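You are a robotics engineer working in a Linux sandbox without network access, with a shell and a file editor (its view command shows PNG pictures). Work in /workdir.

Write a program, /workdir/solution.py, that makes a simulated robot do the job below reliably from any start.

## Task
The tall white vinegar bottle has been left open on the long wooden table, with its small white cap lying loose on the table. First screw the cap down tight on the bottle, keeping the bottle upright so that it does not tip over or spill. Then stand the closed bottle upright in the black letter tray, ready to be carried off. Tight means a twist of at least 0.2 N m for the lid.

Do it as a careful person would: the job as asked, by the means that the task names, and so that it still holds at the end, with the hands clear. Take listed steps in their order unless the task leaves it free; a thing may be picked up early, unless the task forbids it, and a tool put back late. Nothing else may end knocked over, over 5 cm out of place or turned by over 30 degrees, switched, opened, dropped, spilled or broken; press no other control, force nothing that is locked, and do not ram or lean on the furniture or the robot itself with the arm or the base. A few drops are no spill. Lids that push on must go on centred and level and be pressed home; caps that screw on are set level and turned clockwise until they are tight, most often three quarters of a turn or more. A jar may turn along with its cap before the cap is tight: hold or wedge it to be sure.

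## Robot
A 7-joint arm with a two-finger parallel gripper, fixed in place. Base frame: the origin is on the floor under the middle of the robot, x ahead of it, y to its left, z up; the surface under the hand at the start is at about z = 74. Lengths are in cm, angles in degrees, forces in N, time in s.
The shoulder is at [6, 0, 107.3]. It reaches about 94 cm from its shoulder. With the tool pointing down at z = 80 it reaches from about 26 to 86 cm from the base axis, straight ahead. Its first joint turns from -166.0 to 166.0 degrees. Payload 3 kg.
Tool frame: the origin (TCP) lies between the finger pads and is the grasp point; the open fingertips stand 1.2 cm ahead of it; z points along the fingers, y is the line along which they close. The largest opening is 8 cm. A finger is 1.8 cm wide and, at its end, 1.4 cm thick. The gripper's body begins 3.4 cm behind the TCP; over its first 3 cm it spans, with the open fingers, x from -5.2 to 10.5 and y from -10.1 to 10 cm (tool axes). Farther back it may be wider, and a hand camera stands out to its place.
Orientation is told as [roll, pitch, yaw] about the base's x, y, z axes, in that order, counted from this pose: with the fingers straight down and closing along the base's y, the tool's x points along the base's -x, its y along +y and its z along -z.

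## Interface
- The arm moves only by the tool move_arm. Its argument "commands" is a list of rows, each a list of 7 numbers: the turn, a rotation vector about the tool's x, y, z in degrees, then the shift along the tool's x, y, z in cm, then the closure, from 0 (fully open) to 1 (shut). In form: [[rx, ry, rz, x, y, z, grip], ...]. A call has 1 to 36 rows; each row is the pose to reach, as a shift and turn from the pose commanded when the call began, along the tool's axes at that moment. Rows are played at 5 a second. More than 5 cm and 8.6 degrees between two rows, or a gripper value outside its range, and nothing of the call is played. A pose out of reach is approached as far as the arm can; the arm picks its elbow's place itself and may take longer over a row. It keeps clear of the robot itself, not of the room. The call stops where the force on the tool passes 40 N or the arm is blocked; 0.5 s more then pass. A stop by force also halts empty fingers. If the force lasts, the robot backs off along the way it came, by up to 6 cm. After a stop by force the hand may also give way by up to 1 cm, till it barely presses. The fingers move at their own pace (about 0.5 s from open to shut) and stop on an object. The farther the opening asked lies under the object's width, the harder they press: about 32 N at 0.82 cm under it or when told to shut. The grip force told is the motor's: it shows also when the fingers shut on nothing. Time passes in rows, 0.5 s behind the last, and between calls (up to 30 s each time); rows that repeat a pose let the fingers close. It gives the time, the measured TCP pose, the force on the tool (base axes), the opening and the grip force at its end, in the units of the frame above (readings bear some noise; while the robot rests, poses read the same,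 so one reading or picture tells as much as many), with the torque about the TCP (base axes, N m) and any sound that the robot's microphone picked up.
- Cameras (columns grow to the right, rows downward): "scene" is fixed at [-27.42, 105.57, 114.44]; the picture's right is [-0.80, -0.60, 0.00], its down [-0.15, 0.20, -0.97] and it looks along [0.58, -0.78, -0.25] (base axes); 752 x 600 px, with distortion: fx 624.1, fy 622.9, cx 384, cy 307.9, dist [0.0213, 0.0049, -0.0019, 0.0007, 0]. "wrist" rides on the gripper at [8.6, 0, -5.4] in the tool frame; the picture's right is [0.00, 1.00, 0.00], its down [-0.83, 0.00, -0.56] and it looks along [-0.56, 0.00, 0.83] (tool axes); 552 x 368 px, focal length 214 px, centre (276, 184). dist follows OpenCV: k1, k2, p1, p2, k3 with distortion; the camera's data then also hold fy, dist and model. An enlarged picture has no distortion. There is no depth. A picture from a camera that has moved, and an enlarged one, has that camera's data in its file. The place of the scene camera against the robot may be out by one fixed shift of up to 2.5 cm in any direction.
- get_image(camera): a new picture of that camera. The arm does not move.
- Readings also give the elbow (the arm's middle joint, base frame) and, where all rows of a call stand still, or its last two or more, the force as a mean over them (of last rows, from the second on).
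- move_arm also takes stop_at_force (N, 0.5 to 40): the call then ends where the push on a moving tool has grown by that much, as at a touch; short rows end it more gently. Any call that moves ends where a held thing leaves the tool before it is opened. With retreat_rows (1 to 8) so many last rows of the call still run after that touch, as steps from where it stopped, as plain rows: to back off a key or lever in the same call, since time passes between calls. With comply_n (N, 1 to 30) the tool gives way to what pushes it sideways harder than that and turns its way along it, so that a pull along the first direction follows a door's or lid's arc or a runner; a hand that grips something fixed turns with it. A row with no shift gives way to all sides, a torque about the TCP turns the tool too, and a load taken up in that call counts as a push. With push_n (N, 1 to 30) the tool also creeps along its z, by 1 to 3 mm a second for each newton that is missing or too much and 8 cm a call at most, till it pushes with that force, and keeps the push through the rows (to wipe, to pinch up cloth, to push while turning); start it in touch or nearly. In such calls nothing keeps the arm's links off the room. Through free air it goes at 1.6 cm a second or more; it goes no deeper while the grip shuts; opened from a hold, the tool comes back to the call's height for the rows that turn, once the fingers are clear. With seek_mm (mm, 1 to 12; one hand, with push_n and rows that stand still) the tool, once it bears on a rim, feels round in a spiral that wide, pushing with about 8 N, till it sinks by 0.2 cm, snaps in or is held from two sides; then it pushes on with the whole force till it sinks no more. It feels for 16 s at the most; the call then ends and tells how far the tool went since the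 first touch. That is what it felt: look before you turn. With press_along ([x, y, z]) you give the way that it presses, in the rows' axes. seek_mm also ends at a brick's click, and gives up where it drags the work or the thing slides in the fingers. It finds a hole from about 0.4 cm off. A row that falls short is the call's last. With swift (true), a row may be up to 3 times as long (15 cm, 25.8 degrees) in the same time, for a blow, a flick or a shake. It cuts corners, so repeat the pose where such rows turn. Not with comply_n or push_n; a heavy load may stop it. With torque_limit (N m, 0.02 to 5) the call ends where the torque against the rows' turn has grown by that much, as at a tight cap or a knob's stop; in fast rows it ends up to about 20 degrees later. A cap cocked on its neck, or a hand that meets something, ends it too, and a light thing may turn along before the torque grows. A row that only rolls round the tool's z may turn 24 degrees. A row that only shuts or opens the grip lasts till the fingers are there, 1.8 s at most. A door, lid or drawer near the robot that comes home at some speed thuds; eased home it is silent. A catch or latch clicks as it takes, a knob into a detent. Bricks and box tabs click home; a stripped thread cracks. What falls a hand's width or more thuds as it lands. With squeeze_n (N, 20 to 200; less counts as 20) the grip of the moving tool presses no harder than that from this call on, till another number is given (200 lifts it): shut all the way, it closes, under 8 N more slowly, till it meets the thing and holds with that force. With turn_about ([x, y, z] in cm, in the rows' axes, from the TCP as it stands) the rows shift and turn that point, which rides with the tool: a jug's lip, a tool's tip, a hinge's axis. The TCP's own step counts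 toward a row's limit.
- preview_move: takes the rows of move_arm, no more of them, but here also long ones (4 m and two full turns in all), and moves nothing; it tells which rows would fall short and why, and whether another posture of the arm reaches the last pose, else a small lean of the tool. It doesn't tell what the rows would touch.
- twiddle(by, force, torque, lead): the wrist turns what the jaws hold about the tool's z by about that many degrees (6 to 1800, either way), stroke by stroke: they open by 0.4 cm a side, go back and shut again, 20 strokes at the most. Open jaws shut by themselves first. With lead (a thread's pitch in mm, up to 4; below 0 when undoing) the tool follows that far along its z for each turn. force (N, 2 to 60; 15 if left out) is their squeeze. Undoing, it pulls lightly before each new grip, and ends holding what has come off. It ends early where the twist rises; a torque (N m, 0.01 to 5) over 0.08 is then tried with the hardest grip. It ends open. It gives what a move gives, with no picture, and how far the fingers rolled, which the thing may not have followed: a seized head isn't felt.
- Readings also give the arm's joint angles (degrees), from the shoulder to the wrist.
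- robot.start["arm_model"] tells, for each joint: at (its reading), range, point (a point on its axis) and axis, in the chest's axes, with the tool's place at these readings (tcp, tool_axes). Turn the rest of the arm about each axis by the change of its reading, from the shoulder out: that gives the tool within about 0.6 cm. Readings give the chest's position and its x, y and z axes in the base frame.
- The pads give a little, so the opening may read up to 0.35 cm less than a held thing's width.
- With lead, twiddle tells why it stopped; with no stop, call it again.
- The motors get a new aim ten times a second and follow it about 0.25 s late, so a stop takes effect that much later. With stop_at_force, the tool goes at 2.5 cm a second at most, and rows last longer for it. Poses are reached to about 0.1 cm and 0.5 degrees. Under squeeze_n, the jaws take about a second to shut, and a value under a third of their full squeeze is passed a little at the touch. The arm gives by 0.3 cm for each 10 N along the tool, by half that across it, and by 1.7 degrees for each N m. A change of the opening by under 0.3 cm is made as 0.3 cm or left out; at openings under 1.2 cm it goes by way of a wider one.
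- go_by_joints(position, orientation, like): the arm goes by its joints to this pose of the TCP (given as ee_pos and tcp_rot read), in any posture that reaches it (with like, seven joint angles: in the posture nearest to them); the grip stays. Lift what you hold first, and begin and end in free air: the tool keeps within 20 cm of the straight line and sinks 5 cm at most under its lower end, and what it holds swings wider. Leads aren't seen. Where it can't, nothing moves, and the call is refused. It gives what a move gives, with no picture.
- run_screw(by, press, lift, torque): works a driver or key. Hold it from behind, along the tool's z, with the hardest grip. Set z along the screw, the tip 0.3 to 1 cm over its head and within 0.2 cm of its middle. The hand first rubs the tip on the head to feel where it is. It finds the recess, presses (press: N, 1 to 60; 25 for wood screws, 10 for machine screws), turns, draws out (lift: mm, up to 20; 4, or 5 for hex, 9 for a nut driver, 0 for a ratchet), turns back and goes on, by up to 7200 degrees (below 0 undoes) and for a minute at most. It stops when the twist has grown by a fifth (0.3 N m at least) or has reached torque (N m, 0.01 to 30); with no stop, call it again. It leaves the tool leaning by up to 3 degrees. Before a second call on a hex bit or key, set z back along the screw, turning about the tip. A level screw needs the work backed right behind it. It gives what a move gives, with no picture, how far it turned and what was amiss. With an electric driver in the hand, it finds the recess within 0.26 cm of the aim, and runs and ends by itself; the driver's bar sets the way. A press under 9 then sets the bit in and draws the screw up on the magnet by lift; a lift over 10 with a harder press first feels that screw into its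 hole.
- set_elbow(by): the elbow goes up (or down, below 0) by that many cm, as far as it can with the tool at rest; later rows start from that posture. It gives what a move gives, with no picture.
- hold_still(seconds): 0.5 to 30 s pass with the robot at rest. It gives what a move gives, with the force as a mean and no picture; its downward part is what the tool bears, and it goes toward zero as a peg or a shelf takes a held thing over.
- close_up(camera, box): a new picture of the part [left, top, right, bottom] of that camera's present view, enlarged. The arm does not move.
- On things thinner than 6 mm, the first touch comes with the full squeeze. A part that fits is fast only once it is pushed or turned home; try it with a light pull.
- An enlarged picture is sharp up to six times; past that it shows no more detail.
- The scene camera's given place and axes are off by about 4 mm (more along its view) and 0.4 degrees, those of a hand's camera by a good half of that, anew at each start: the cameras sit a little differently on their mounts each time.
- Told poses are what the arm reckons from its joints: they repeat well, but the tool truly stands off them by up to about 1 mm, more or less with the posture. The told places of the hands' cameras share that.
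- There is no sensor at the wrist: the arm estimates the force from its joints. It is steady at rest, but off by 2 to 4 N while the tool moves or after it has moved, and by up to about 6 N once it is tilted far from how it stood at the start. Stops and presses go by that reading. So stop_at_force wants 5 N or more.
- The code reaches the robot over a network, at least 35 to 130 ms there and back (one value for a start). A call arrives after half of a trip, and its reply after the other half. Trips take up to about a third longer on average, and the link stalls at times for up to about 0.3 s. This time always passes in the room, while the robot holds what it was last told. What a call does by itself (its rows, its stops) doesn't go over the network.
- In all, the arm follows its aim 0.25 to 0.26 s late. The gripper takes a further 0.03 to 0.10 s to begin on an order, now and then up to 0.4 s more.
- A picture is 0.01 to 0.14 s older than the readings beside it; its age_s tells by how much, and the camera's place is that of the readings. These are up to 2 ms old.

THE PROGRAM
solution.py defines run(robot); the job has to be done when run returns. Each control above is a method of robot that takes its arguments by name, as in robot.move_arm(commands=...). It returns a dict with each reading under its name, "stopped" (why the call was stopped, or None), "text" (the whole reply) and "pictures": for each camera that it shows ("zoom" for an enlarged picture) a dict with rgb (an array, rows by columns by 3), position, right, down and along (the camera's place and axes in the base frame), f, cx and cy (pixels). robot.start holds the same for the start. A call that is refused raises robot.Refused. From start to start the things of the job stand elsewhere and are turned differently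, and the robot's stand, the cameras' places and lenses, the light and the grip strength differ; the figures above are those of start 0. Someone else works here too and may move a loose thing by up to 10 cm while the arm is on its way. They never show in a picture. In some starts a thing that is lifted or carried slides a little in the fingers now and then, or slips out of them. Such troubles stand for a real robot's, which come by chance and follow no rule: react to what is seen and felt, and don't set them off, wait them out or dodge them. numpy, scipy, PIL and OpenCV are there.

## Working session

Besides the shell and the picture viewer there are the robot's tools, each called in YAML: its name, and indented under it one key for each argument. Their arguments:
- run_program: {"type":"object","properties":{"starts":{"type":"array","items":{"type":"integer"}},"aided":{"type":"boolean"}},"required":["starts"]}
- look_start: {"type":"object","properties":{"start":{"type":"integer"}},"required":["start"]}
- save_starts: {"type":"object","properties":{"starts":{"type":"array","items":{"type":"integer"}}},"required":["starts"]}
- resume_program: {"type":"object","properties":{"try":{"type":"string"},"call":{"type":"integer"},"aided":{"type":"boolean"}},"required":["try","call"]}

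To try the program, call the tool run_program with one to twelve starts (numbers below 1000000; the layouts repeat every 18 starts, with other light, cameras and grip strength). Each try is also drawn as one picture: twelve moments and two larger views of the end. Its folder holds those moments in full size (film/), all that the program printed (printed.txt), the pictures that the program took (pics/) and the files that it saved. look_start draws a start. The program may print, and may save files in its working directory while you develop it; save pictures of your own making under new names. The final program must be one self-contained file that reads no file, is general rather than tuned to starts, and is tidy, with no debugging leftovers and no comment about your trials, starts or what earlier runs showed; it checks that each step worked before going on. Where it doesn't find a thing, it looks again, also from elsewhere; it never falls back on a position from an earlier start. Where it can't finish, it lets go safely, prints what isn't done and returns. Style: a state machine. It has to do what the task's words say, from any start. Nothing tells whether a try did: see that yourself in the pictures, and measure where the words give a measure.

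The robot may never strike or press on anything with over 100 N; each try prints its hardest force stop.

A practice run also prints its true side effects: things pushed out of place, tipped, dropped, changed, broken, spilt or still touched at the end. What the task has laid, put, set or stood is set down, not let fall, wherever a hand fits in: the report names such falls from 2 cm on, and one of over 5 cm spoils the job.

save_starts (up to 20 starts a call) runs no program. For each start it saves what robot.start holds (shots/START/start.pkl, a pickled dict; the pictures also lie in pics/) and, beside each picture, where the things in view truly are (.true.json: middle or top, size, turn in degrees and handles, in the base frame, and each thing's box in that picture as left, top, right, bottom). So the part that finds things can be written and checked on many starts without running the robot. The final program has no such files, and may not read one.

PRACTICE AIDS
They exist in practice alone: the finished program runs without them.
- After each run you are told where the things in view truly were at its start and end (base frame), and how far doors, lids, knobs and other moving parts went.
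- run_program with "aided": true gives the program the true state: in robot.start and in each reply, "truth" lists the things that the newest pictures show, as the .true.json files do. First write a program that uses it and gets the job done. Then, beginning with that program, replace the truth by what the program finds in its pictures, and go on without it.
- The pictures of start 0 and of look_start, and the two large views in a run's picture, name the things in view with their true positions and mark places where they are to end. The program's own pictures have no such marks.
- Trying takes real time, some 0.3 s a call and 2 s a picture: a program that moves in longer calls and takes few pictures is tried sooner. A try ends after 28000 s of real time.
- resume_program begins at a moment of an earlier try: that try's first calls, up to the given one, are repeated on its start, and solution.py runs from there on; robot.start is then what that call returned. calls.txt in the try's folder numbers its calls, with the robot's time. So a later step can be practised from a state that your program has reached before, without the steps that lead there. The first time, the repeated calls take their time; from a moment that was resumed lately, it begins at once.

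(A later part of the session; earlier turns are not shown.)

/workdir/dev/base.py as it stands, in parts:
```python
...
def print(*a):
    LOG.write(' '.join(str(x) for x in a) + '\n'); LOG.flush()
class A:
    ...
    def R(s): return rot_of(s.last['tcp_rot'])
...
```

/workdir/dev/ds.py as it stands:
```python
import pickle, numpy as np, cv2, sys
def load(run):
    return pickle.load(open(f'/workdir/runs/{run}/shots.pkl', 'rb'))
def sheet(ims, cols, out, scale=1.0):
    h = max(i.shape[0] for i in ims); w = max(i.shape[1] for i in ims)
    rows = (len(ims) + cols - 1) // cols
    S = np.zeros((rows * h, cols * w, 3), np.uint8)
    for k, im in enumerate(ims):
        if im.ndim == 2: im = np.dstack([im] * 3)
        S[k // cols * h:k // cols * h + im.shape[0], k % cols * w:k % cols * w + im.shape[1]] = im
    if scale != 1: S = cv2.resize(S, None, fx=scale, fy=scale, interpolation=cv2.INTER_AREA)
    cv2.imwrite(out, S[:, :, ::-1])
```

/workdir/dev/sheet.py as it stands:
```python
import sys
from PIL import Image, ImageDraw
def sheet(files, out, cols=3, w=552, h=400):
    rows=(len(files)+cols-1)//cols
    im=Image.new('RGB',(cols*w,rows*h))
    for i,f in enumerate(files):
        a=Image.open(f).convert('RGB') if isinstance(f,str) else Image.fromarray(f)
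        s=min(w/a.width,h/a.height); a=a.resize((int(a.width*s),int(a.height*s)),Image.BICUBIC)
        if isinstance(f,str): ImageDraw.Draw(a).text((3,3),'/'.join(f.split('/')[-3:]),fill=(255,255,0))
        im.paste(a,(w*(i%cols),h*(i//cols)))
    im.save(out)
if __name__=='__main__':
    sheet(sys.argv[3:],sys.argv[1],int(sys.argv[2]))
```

View /tmp/over25.png

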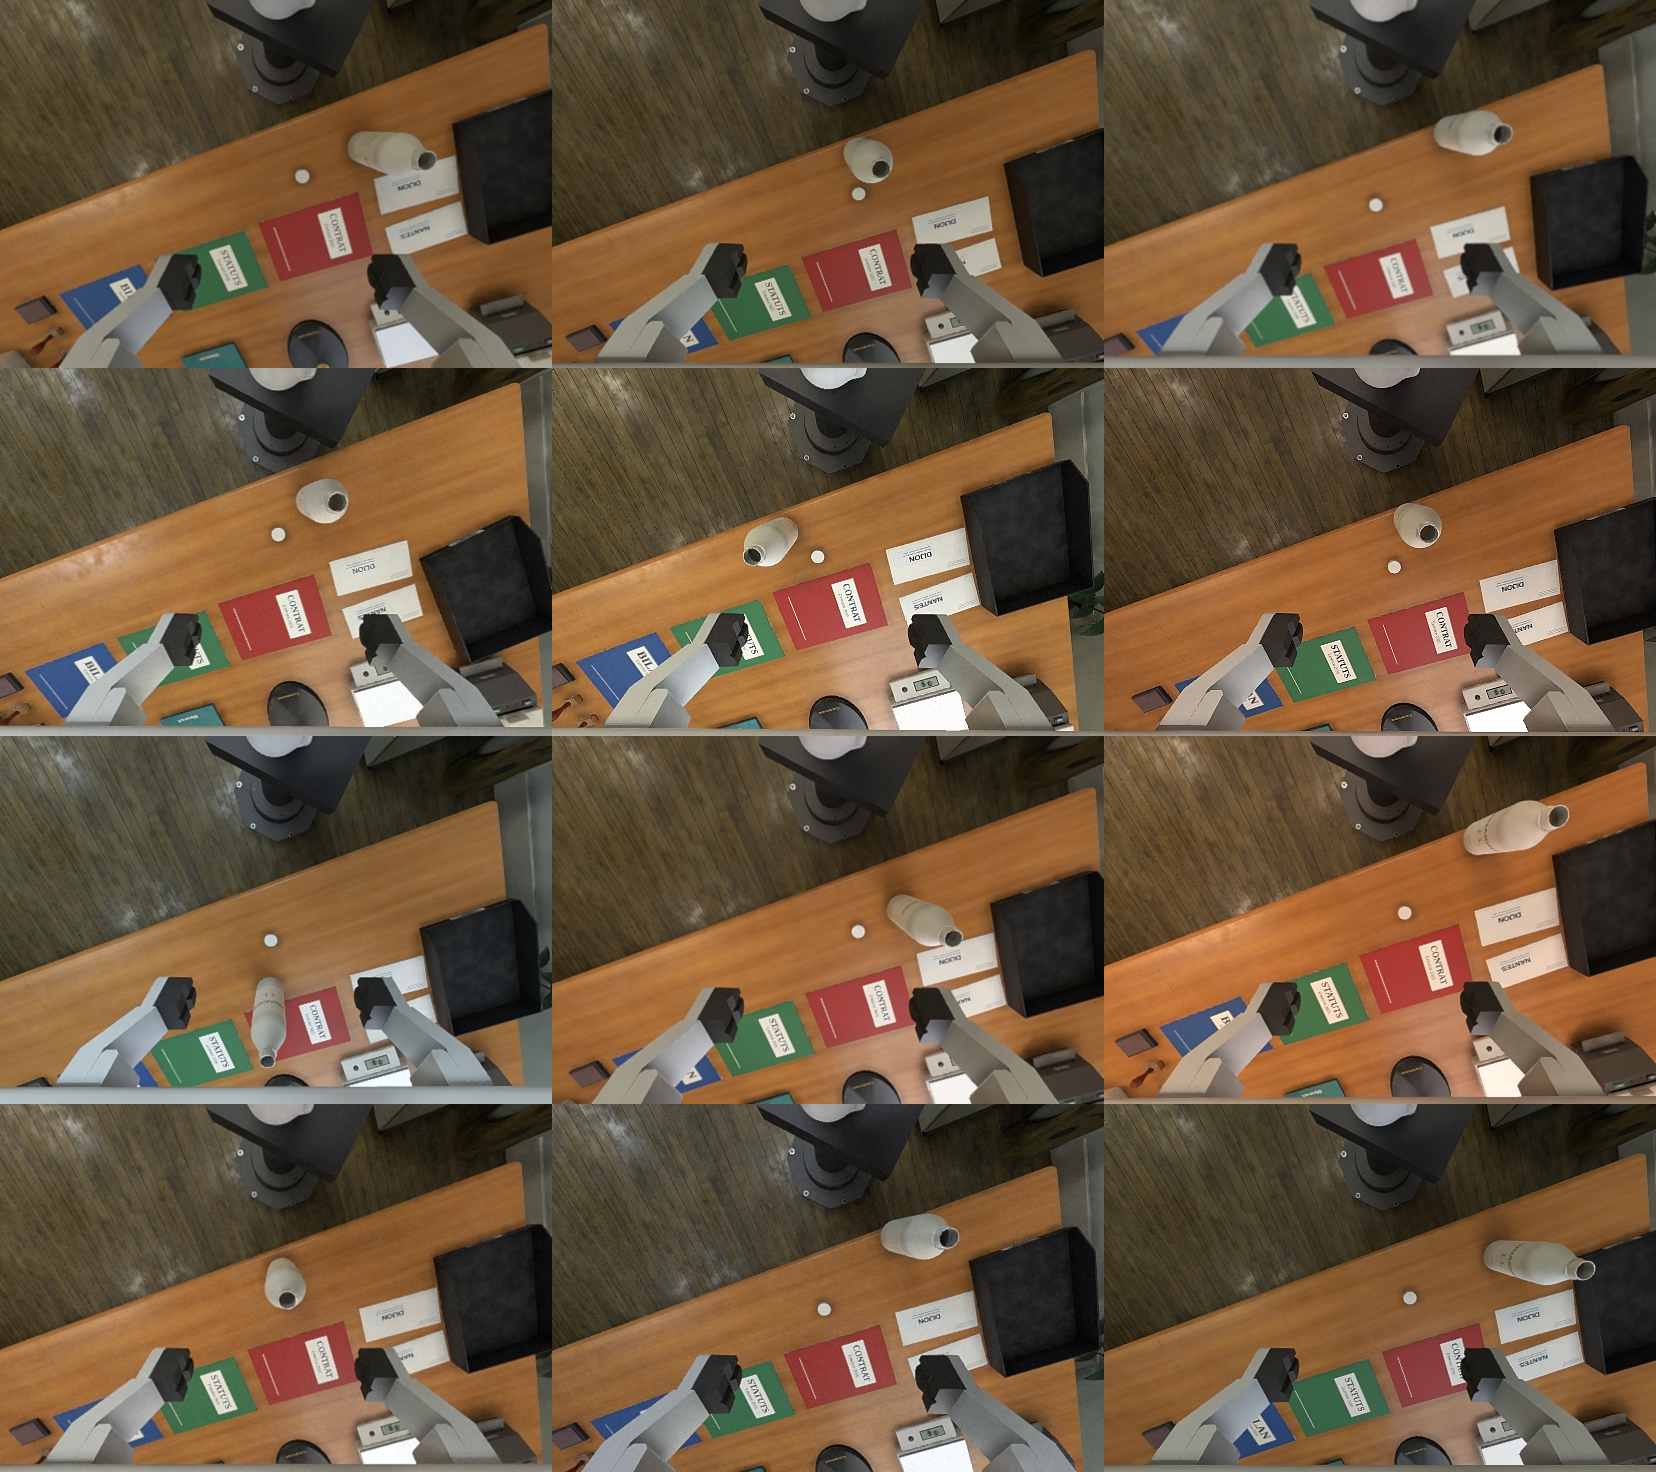

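View /tmp/over65.png

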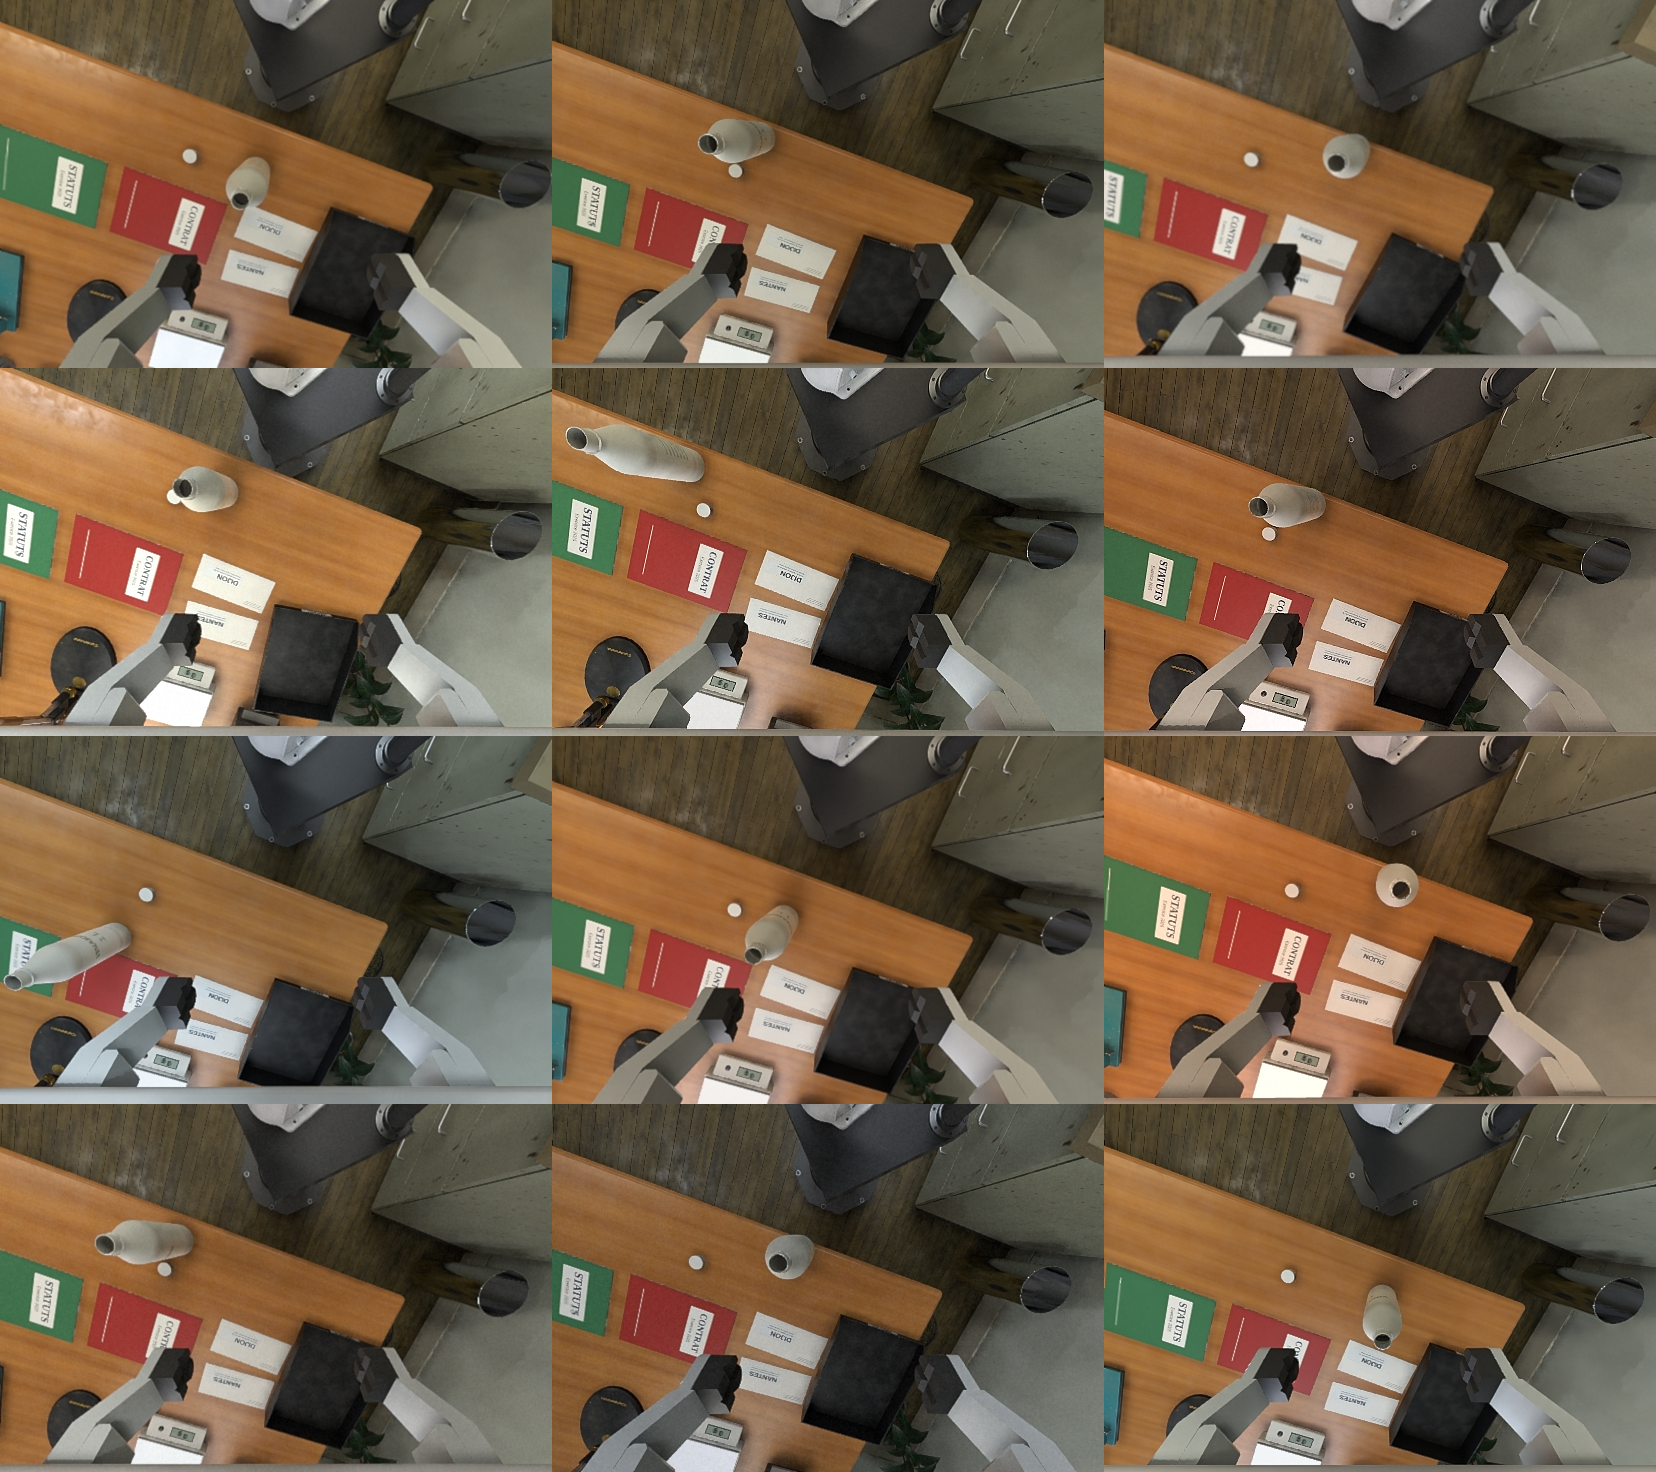

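View /tmp/mouth.png

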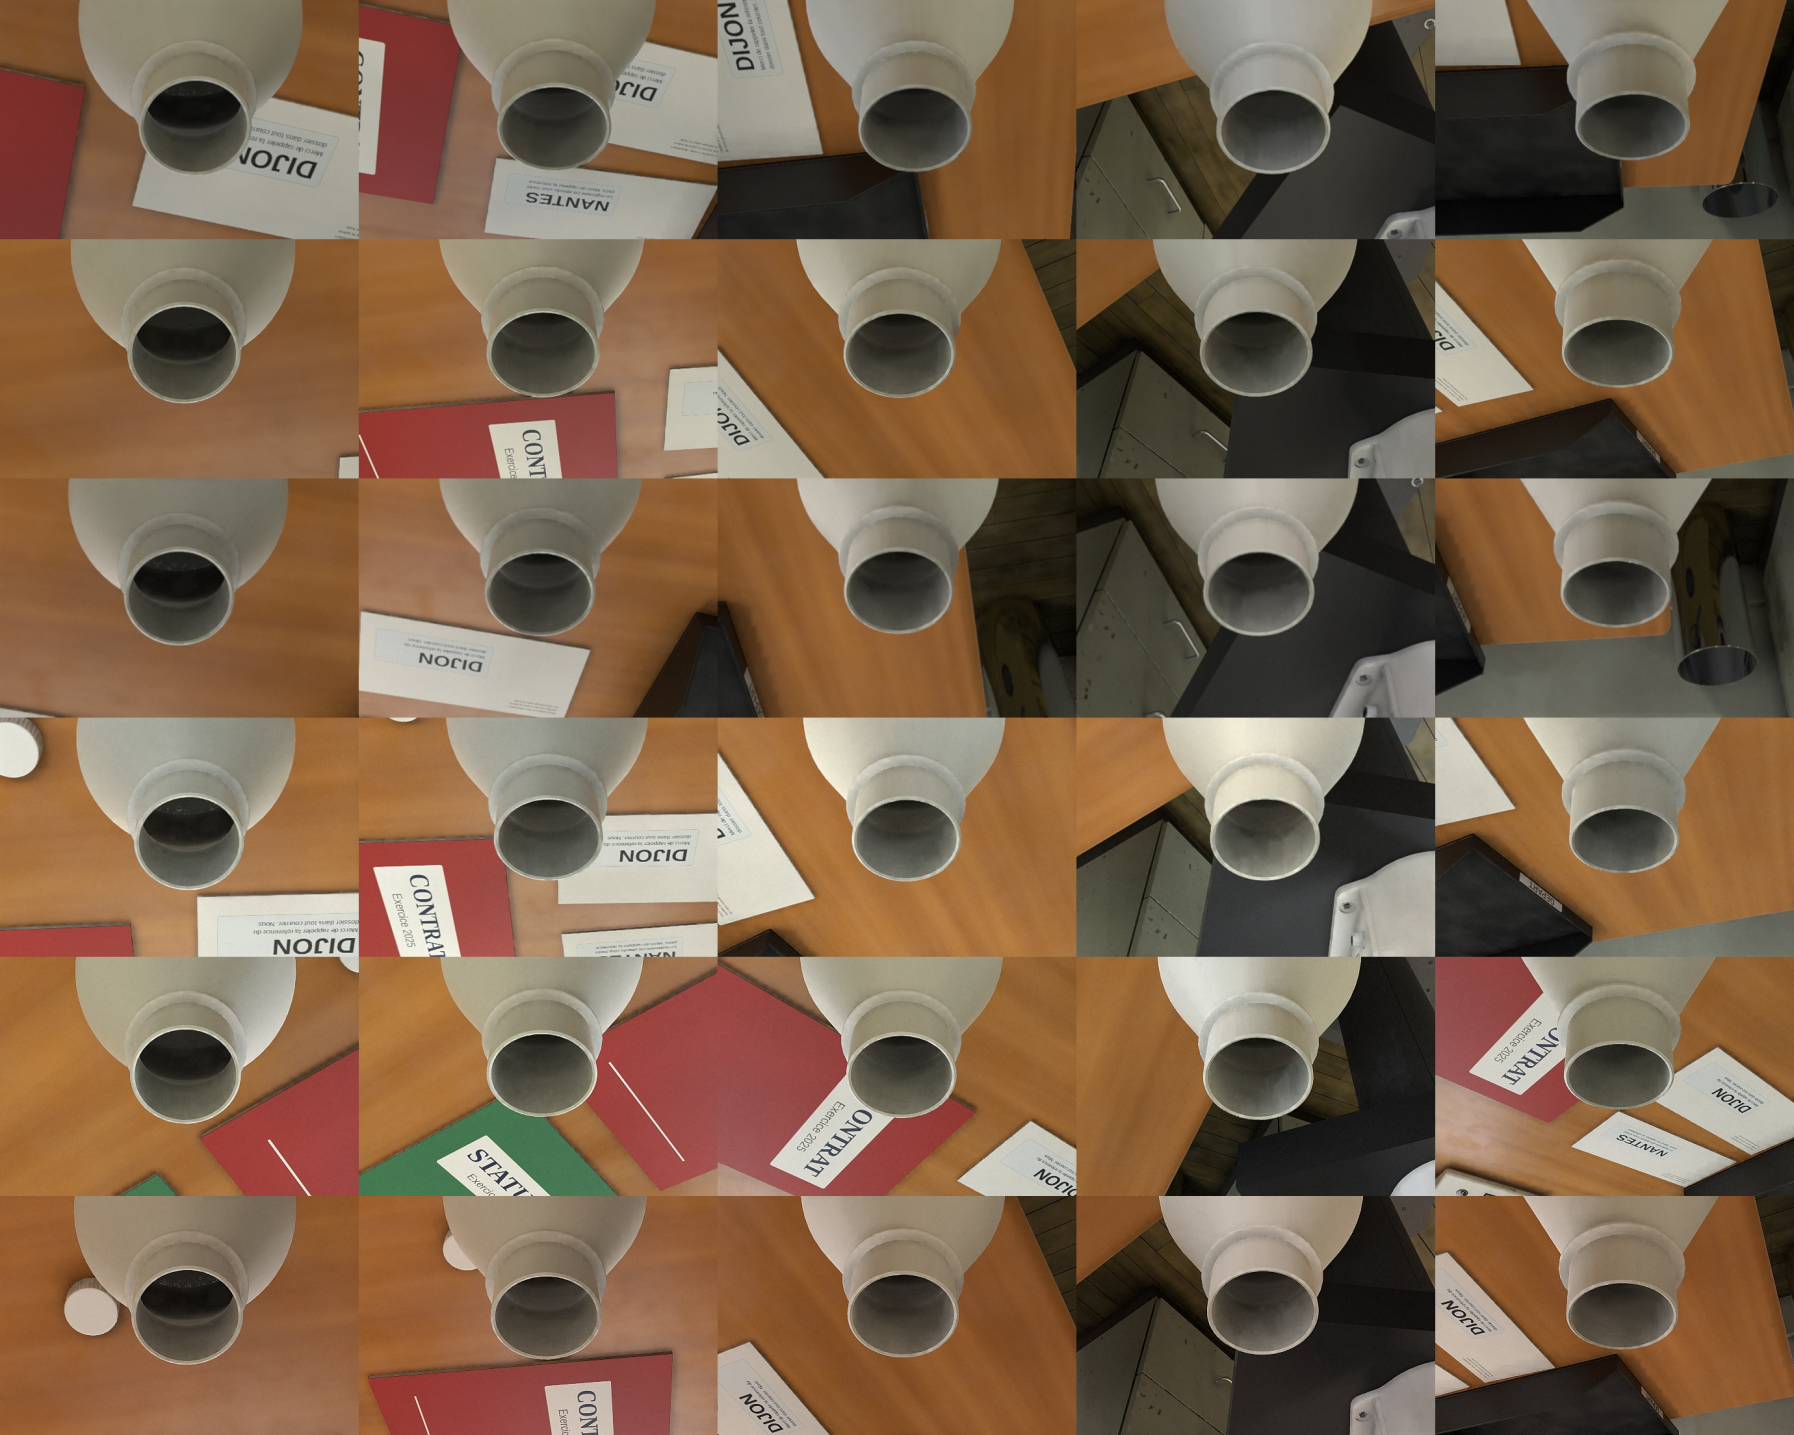

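View /tmp/tray.png

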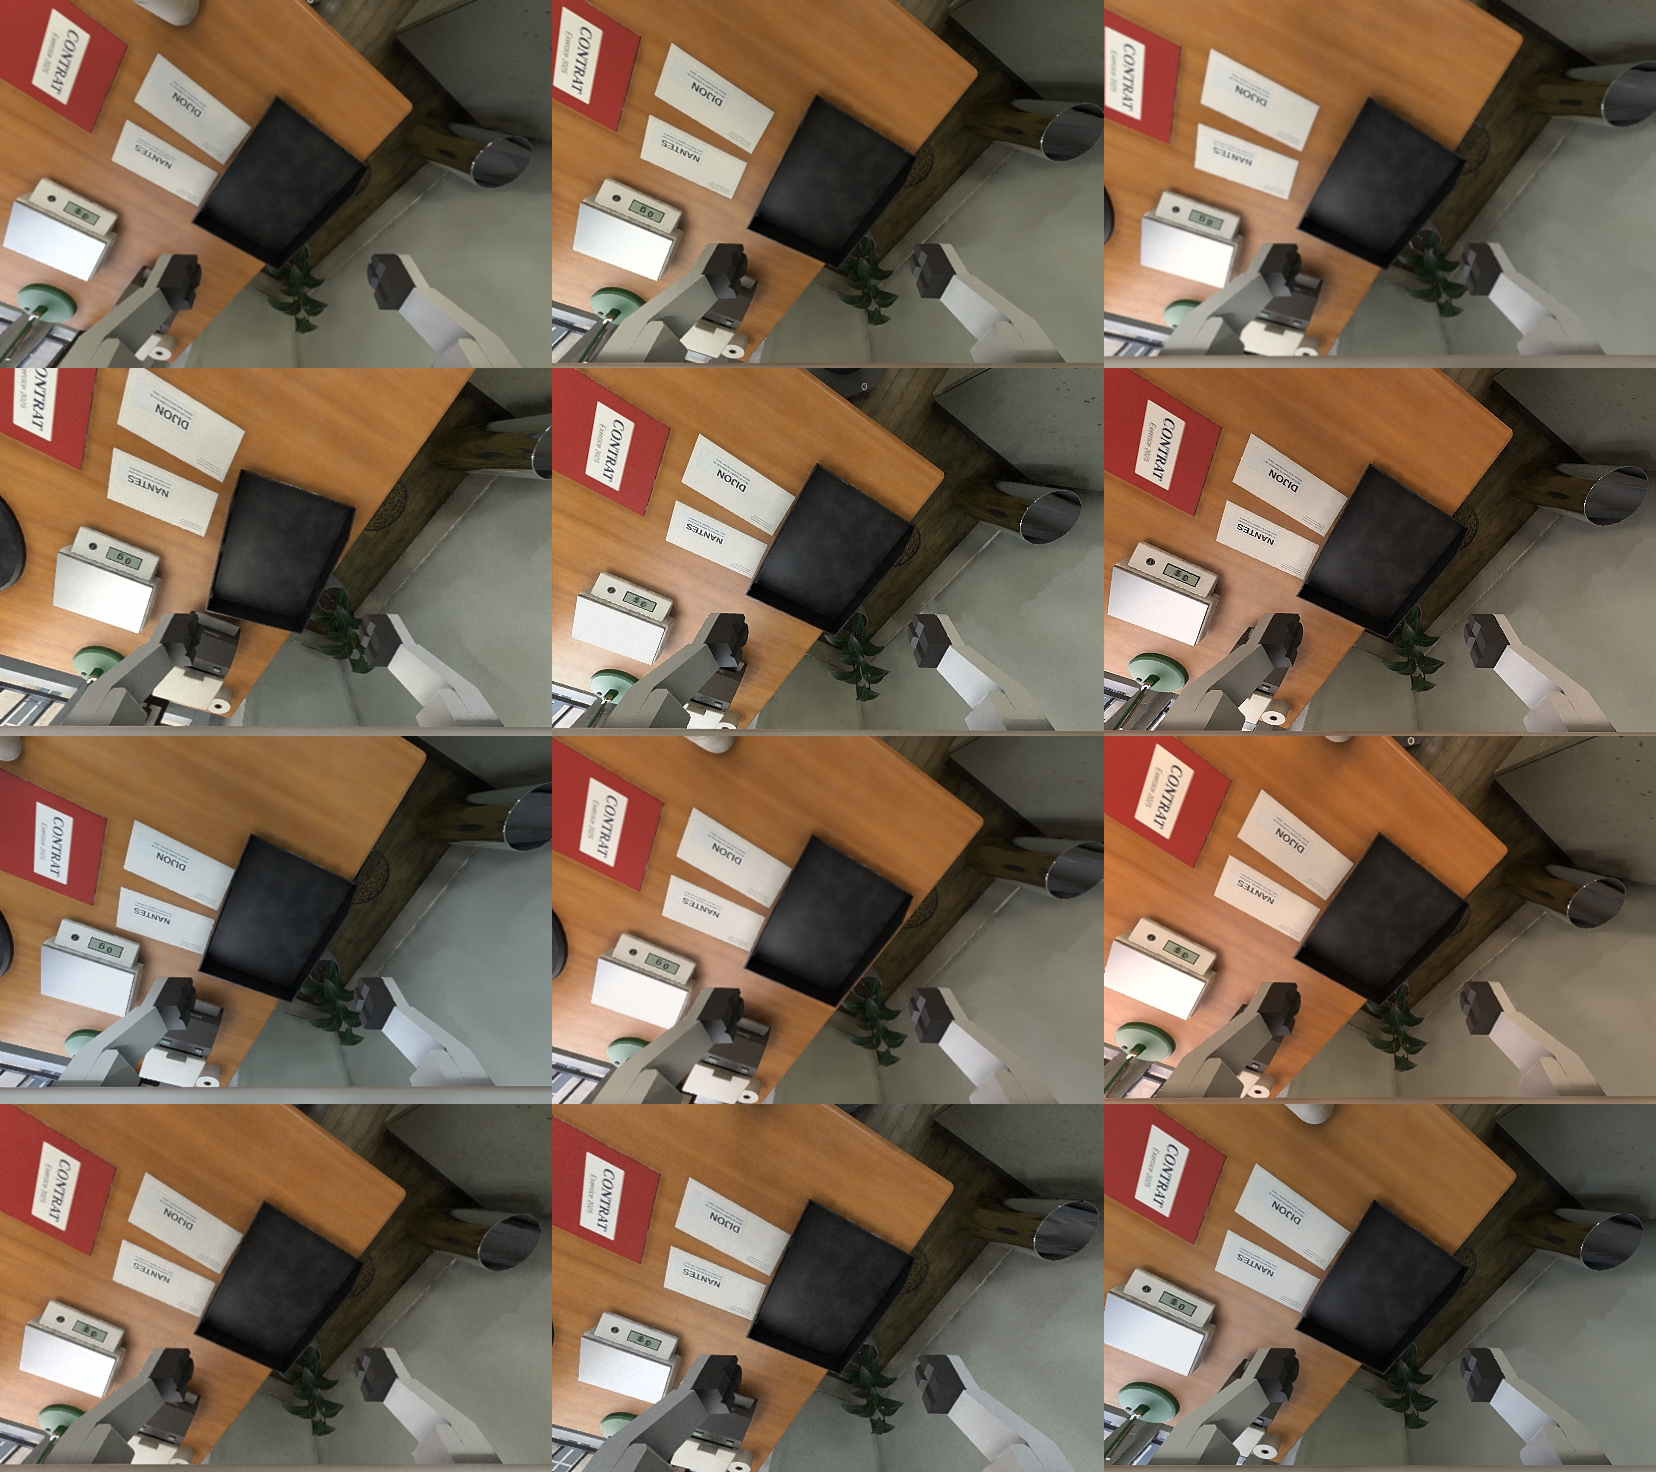

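```bash
cd /workdir/dev && python -c "
from ds import *
np.set_printoptions(precision=3,suppress=True)
for s in range(1,13):
    x=[x for x in load(f'007_start{s}') if x['tag']=='near'][0]; pc=x['pic']; R=x['R']
    print(s, pc['rgb'].shape, pc['f'],pc['cx'],pc['cy'], R.T@(np.array(pc['position'])-x['p']), R.T@pc['right'], R.T@pc['along'], [k for k in pc if k not in ('rgb','position','right','down','along','f','cx','cy')], pc.get('dist'))
"
```

```text
1 (368, 552, 3) 214.5 276.0 184.0 [ 8.497 -0.008 -5.405] [-0.001  1.     0.001] [-0.562 -0.001  0.827] ['age_s'] None
2 (368, 552, 3) 214.5 276.0 184.0 [ 8.523  0.026 -5.445] [-0.     1.    -0.001] [-0.561  0.001  0.828] ['age_s'] None
3 (368, 552, 3) 214.5 276.0 184.0 [ 8.499 -0.051 -5.42 ] [0.    1.    0.001] [-0.561 -0.001  0.828] ['age_s'] None
4 (368, 552, 3) 214.5 276.0 184.0 [ 8.562 -0.069 -5.395] [-0.001  1.     0.   ] [-0.563 -0.001  0.827] ['age_s'] None
5 (368, 552, 3) 214.5 276.0 184.0 [ 8.522 -0.031 -5.445] [-0.001  1.    -0.001] [-0.562  0.001  0.827] ['age_s'] None
6 (368, 552, 3) 214.5 276.0 184.0 [ 8.5    0.015 -5.435] [ 0.001  1.    -0.   ] [-0.561  0.001  0.828] ['age_s'] None
7 (368, 552, 3) 214.5 276.0 184.0 [ 8.546  0.05  -5.406] [0.001 1.    0.001] [-0.564 -0.     0.826] ['age_s'] None
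8 (368, 552, 3) 214.5 276.0 184.0 [ 8.546  0.055 -5.42 ] [-0.001  1.     0.002] [-0.562 -0.002  0.827] ['age_s'] None
9 (368, 552, 3) 214.5 276.0 184.0 [ 8.539 -0.082 -5.41 ] [0.001 1.    0.001] [-0.561 -0.001  0.828] ['age_s'] None
10 (368, 552, 3) 214.5 276.0 184.0 [ 8.603  0.028 -5.41 ] [ 0.     1.    -0.002] [-0.562  0.002  0.827] ['age_s'] None
11 (368, 552, 3) 214.5 276.0 184.0 [ 8.614  0.024 -5.4  ] [0. 1. 0.] [-0.562 -0.     0.828] ['age_s'] None
12 (368, 552, 3) 214.5 276.0 184.0 [ 8.533  0.045 -5.42 ] [-0.     1.    -0.001] [-0.563  0.001  0.827] ['age_s'] None
```

```bash
cd /workdir/dev && python -c "
from ds import *
from scipy.spatial.transform import Rotation as Rot
np.set_printoptions(precision=3,suppress=True)
for s in (1,2):
  for x in load(f'007_start{s}'):
    if x['cam']!='wrist': continue
    pc=x['pic']; R=x['R']; C=np.array([pc['right'],pc['down'],pc['along']]).T
    print(s,x['tag'], pc['position'], x['p'], R.T@(np.array(pc['position'])-x['p']), Rot.from_matrix(R.T@C).as_euler('ZYX',degrees=True), pc['f'],pc['cx'],pc['cy'])
"; python - <<'EOF'
import json,glob
for s in range(18):
    for f in sorted(glob.glob(f'/workdir/shots/{s}/pics/*scene*.true.json')):
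        t=json.load(open(f))
        if s in (0,7): print(t)
EOF
```

```text
1 over25 [ 34.86  13.46 131.97] [ 40.46  16.07 123.99] [ 8.516  0.02  -5.415] [ 90.021  -0.047 -34.243] 214.5 276.0 184.0
1 over65 [ 19.39  28.92 132.03] [ 21.96  34.45 123.97] [ 8.525 -0.016 -5.429] [ 90.027  -0.079 -34.238] 214.5 276.0 184.0
1 near [ 24.83  28.76 117.37] [ 29.47  35.89 111.98] [ 8.497 -0.008 -5.405] [ 90.033  -0.081 -34.189] 214.5 276.0 184.0
1 mouth [ 24.94  28.72 115.45] [ 29.59  35.88 110.05] [ 8.528 -0.016 -5.415] [ 90.016  -0.101 -34.226] 1038.7 276.0 302.6
1 mouth [ 24.77  28.82 109.88] [ 29.47  35.92 104.5 ] [ 8.515 -0.007 -5.38 ] [ 90.014  -0.076 -34.206] 781.6 277.8 120.2
1 mouth [ 34.75  29.14 109.9 ] [ 29.52  35.93 104.49] [ 8.58  -0.081 -5.395] [ 89.986  -0.052 -34.183] 779.0 276.0 120.4
1 mouth [ 37.16  39.8  109.91] [ 29.47  35.9  104.49] [ 8.641 -0.019 -5.39 ] [ 89.925   0.069 -34.243] 781.6 277.8 120.2
1 mouth [ 36.3   28.39 107.22] [ 29.56  35.83 106.  ] [ 8.554 -0.055 -5.393] [ 89.998  -0.043 -34.167] 730.9 279.4 281.1
1 tray [ 14.07  52.69 121.82] [ 15.14  60.07 115.02] [ 8.515 -0.068 -5.417] [ 89.979  -0.071 -34.209] 214.5 276.0 184.0
2 over25 [ 34.91  13.42 132.05] [ 40.46  15.95 124.04] [ 8.481  0.051 -5.426] [ 89.971   0.016 -34.086] 214.5 276.0 184.0
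2 over65 [ 19.32  28.89 131.92] [ 21.97  34.45 123.93] [ 8.501  0.025 -5.432] [ 90.023   0.214 -34.236] 214.5 276.0 184.0
2 near [ 29.93  18.08 117.38] [ 36.7   23.21 111.89] [ 8.523  0.026 -5.445] [ 90.025   0.078 -34.127] 214.5 276.0 184.0
2 mouth [ 30.    18.26 115.43] [ 36.85  23.35 110.02] [ 8.525  0.042 -5.425] [ 89.996   0.163 -34.157] 1047.9 278.4 303.7
2 mouth [ 29.94  18.19 109.91] [ 36.79  23.29 104.47] [ 8.53   0.034 -5.455] [ 90.026   0.149 -34.156] 781.6 277.8 120.2
2 mouth [ 39.36  15.15 109.97] [ 36.79  23.26 104.54] [ 8.507 -0.027 -5.43 ] [ 90.01    0.11  -34.337] 781.6 277.8 120.2
2 mouth [ 45.32  24.49 109.92] [ 36.82  23.35 104.5 ] [ 8.585 -0.047 -5.405] [ 90.035  -0.052 -34.349] 779.0 276.0 118.6
2 mouth [ 40.53  13.97 107.29] [ 36.79  23.23 106.02] [ 8.495 -0.042 -5.401] [ 90.007   0.155 -34.245] 730.9 281.1 282.8
2 tray [ 19.85  59.78 121.83] [ 21.6   67.03 115.04] [ 8.496  0.003 -5.436] [ 90.025   0.187 -34.195] 214.5 276.0 184.0
{'time_s': 0.0, 'things': [{'name': 'white vinegar bottle', 'centre': [12.3, 34.1, 86.6], 'size': [8.0, 8.0, 25.3], 'yaw': -58.0, 'tilt': 0, 'foot_top_z': [74.0, 99.3], 'box': [435, 257, 497, 445]}, {'name': 'outgoing tray', 'centre': [14.3, 64.5, 77.0], 'size': [25.6, 34.0, 6.0], 'yaw': -45.0, 'tilt': 0, 'foot_top_z': [74.0, 80.0], 'box': [94, 422, 498, 615]}, {'name': 'lid', 'centre': [43.1, 17.7, 74.8], 'size': [3.6, 3.6, 1.6], 'yaw': -45.0, 'tilt': 0, 'foot_top_z': [74.0, 75.6], 'box': [356, 349, 374, 363]}, {'name': 'contract', 'centre': [55.3, 27.0, 74.2], 'size': [21.0, 29.7, 0.4], 'yaw': 43.0, 'tilt': 0, 'foot_top_z': [74.0, 74.4], 'box': [217, 334, 343, 392]}]}
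{'time_s': 0.0, 'things': [{'name': 'white vinegar bottle', 'centre': [68.4, 27.7, 86.6], 'size': [8.0, 8.0, 25.3], 'yaw': -64.0, 'tilt': 0, 'foot_top_z': [74.0, 99.3], 'box': [530, 370, 644, 615]}, {'name': 'outgoing tray', 'centre': [36.0, 79.2, 77.0], 'size': [25.6, 34.0, 6.0], 'yaw': -45.0, 'tilt': 0, 'foot_top_z': [74.0, 80.0], 'box': [412, 314, 652, 410]}]}
```

```bash
cd /workdir/dev && python -c "
from ds import *
ims=[]
for s in (0,1,4,7,9,12):
    st=pickle.load(open(f'/workdir/shots/{s}/start.pkl','rb'))
    im=st['pictures']['scene']['rgb']
    ims.append((255*(im/255.)**0.55).astype(np.uint8))
sheet(ims,3,'/tmp/sc.png',0.8)
"
```

```text
(no output)
```

View /tmp/sc.png

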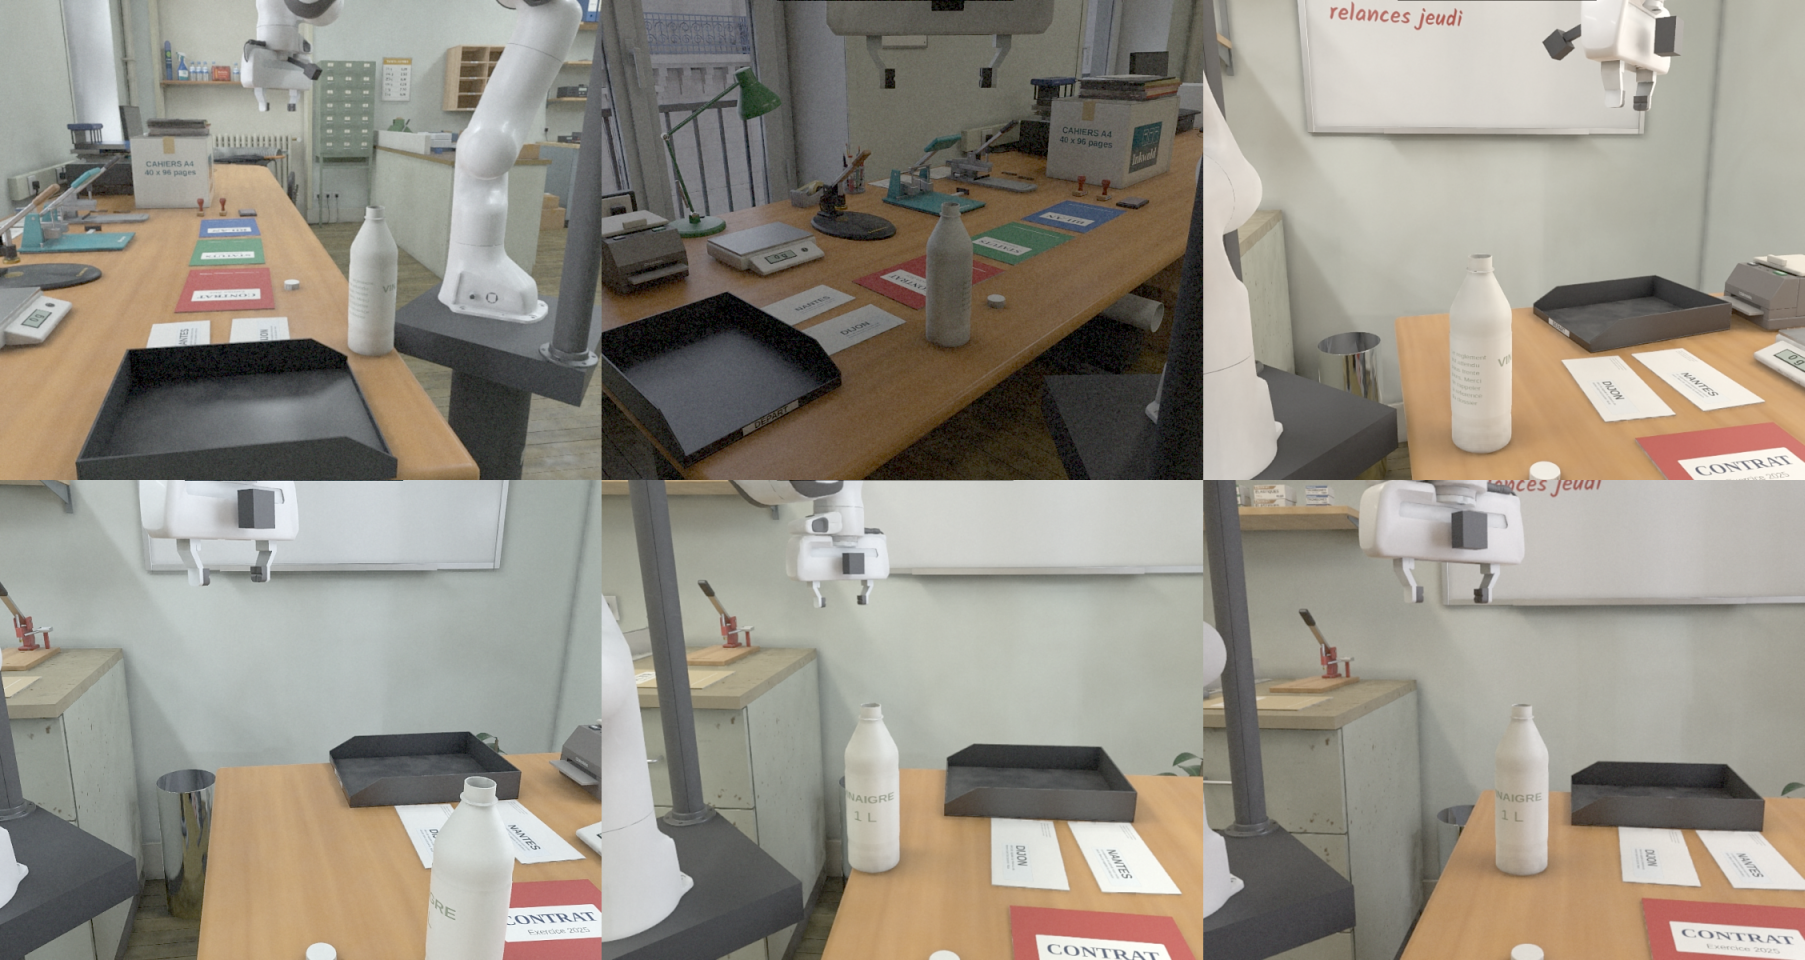

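```bash
cd /workdir/dev && python -c "
from ds import *
st=pickle.load(open('/workdir/shots/4/start.pkl','rb'))
pc=st['pictures']['scene']; print({k:v for k,v in pc.items() if k!='rgb'})
im=pc['rgb']
import json,glob
t=json.load(open(glob.glob('/workdir/shots/4/pics/*scene*.true.json')[0])); print(t)
b=t['things'][0]['box']
c=im[b[1]-10:b[3]+10,b[0]-20:b[2]+20]
c=cv2.resize(c,None,fx=4,fy=4,interpolation=cv2.INTER_CUBIC)
sheet([c],1,'/tmp/b.png')
"; ls /workdir/runs/002_start0/pics | head -50
```

```text
{'position': array([ 69.28, -34.98, 115.17]), 'right': array([0.8538, 0.5206, 0.    ]), 'down': array([ 0.101 , -0.1656, -0.981 ]), 'along': array([-0.5107,  0.8376, -0.194 ]), 'f': 676.6, 'cx': 384.0, 'cy': 307.9, 'fy': 675.3, 'dist': array([ 0.0213,  0.0049, -0.0019,  0.0007,  0.    ]), 'model': 'radial', 'age_s': 0.017}
{'time_s': 0.0, 'things': [{'name': 'white vinegar bottle', 'centre': [31.5, 21.7, 86.6], 'size': [8.0, 8.0, 25.3], 'yaw': 135.0, 'tilt': 0, 'foot_top_z': [74.0, 99.3], 'box': [307, 317, 386, 567]}, {'name': 'outgoing tray', 'centre': [32.5, 77.8, 77.0], 'size': [25.6, 34.0, 6.0], 'yaw': -36.0, 'tilt': 0, 'foot_top_z': [74.0, 80.0], 'box': [412, 344, 661, 442]}]}
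000_scene.json
000_scene.png
000_wrist.json
000_wrist.png
002_wrist.json
002_wrist.png
004_wrist.json
004_wrist.png
007_wrist.json
007_wrist.png
008_zoom.json
008_zoom.png
011_wrist.json
011_wrist.png
012_zoom.json
012_zoom.png
015_wrist.json
015_wrist.png
016_scene.json
016_scene.png
018_wrist.json
018_wrist.png
019_zoom.json
019_zoom.png
023_zoom.json
023_zoom.png
024_zoom.json
024_zoom.png
027_zoom.json
027_zoom.png
030_zoom.json
030_zoom.png
032_zoom.json
032_zoom.png
034_zoom.json
034_zoom.png
037_zoom.json
037_zoom.png
039_zoom.json
039_zoom.png
```

View /tmp/b.png

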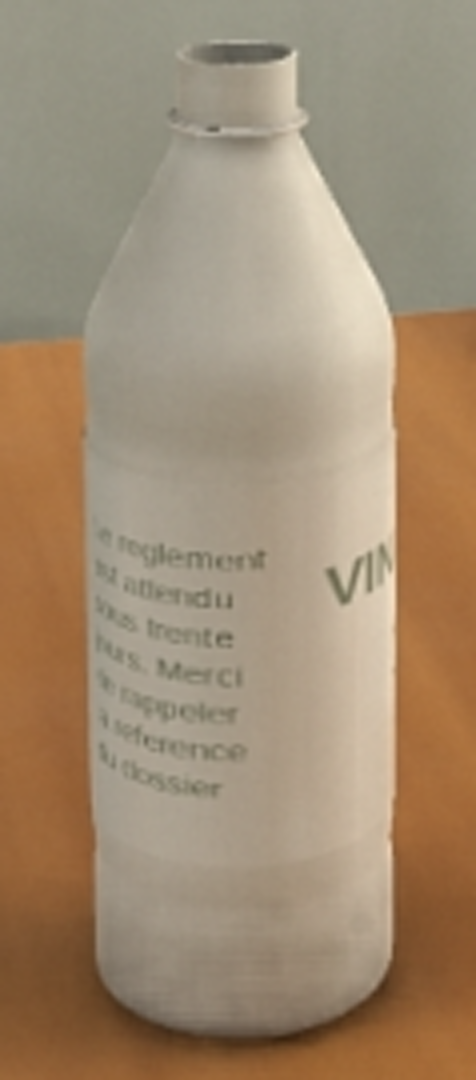

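```bash
cd /workdir && python dev/sheet.py /tmp/c.png 3 runs/002_start0/pics/{007_wrist,008_zoom,011_wrist,012_zoom,018_wrist,019_zoom,023_zoom,024_zoom,015_wrist}.png
```

```text
(no output)
```

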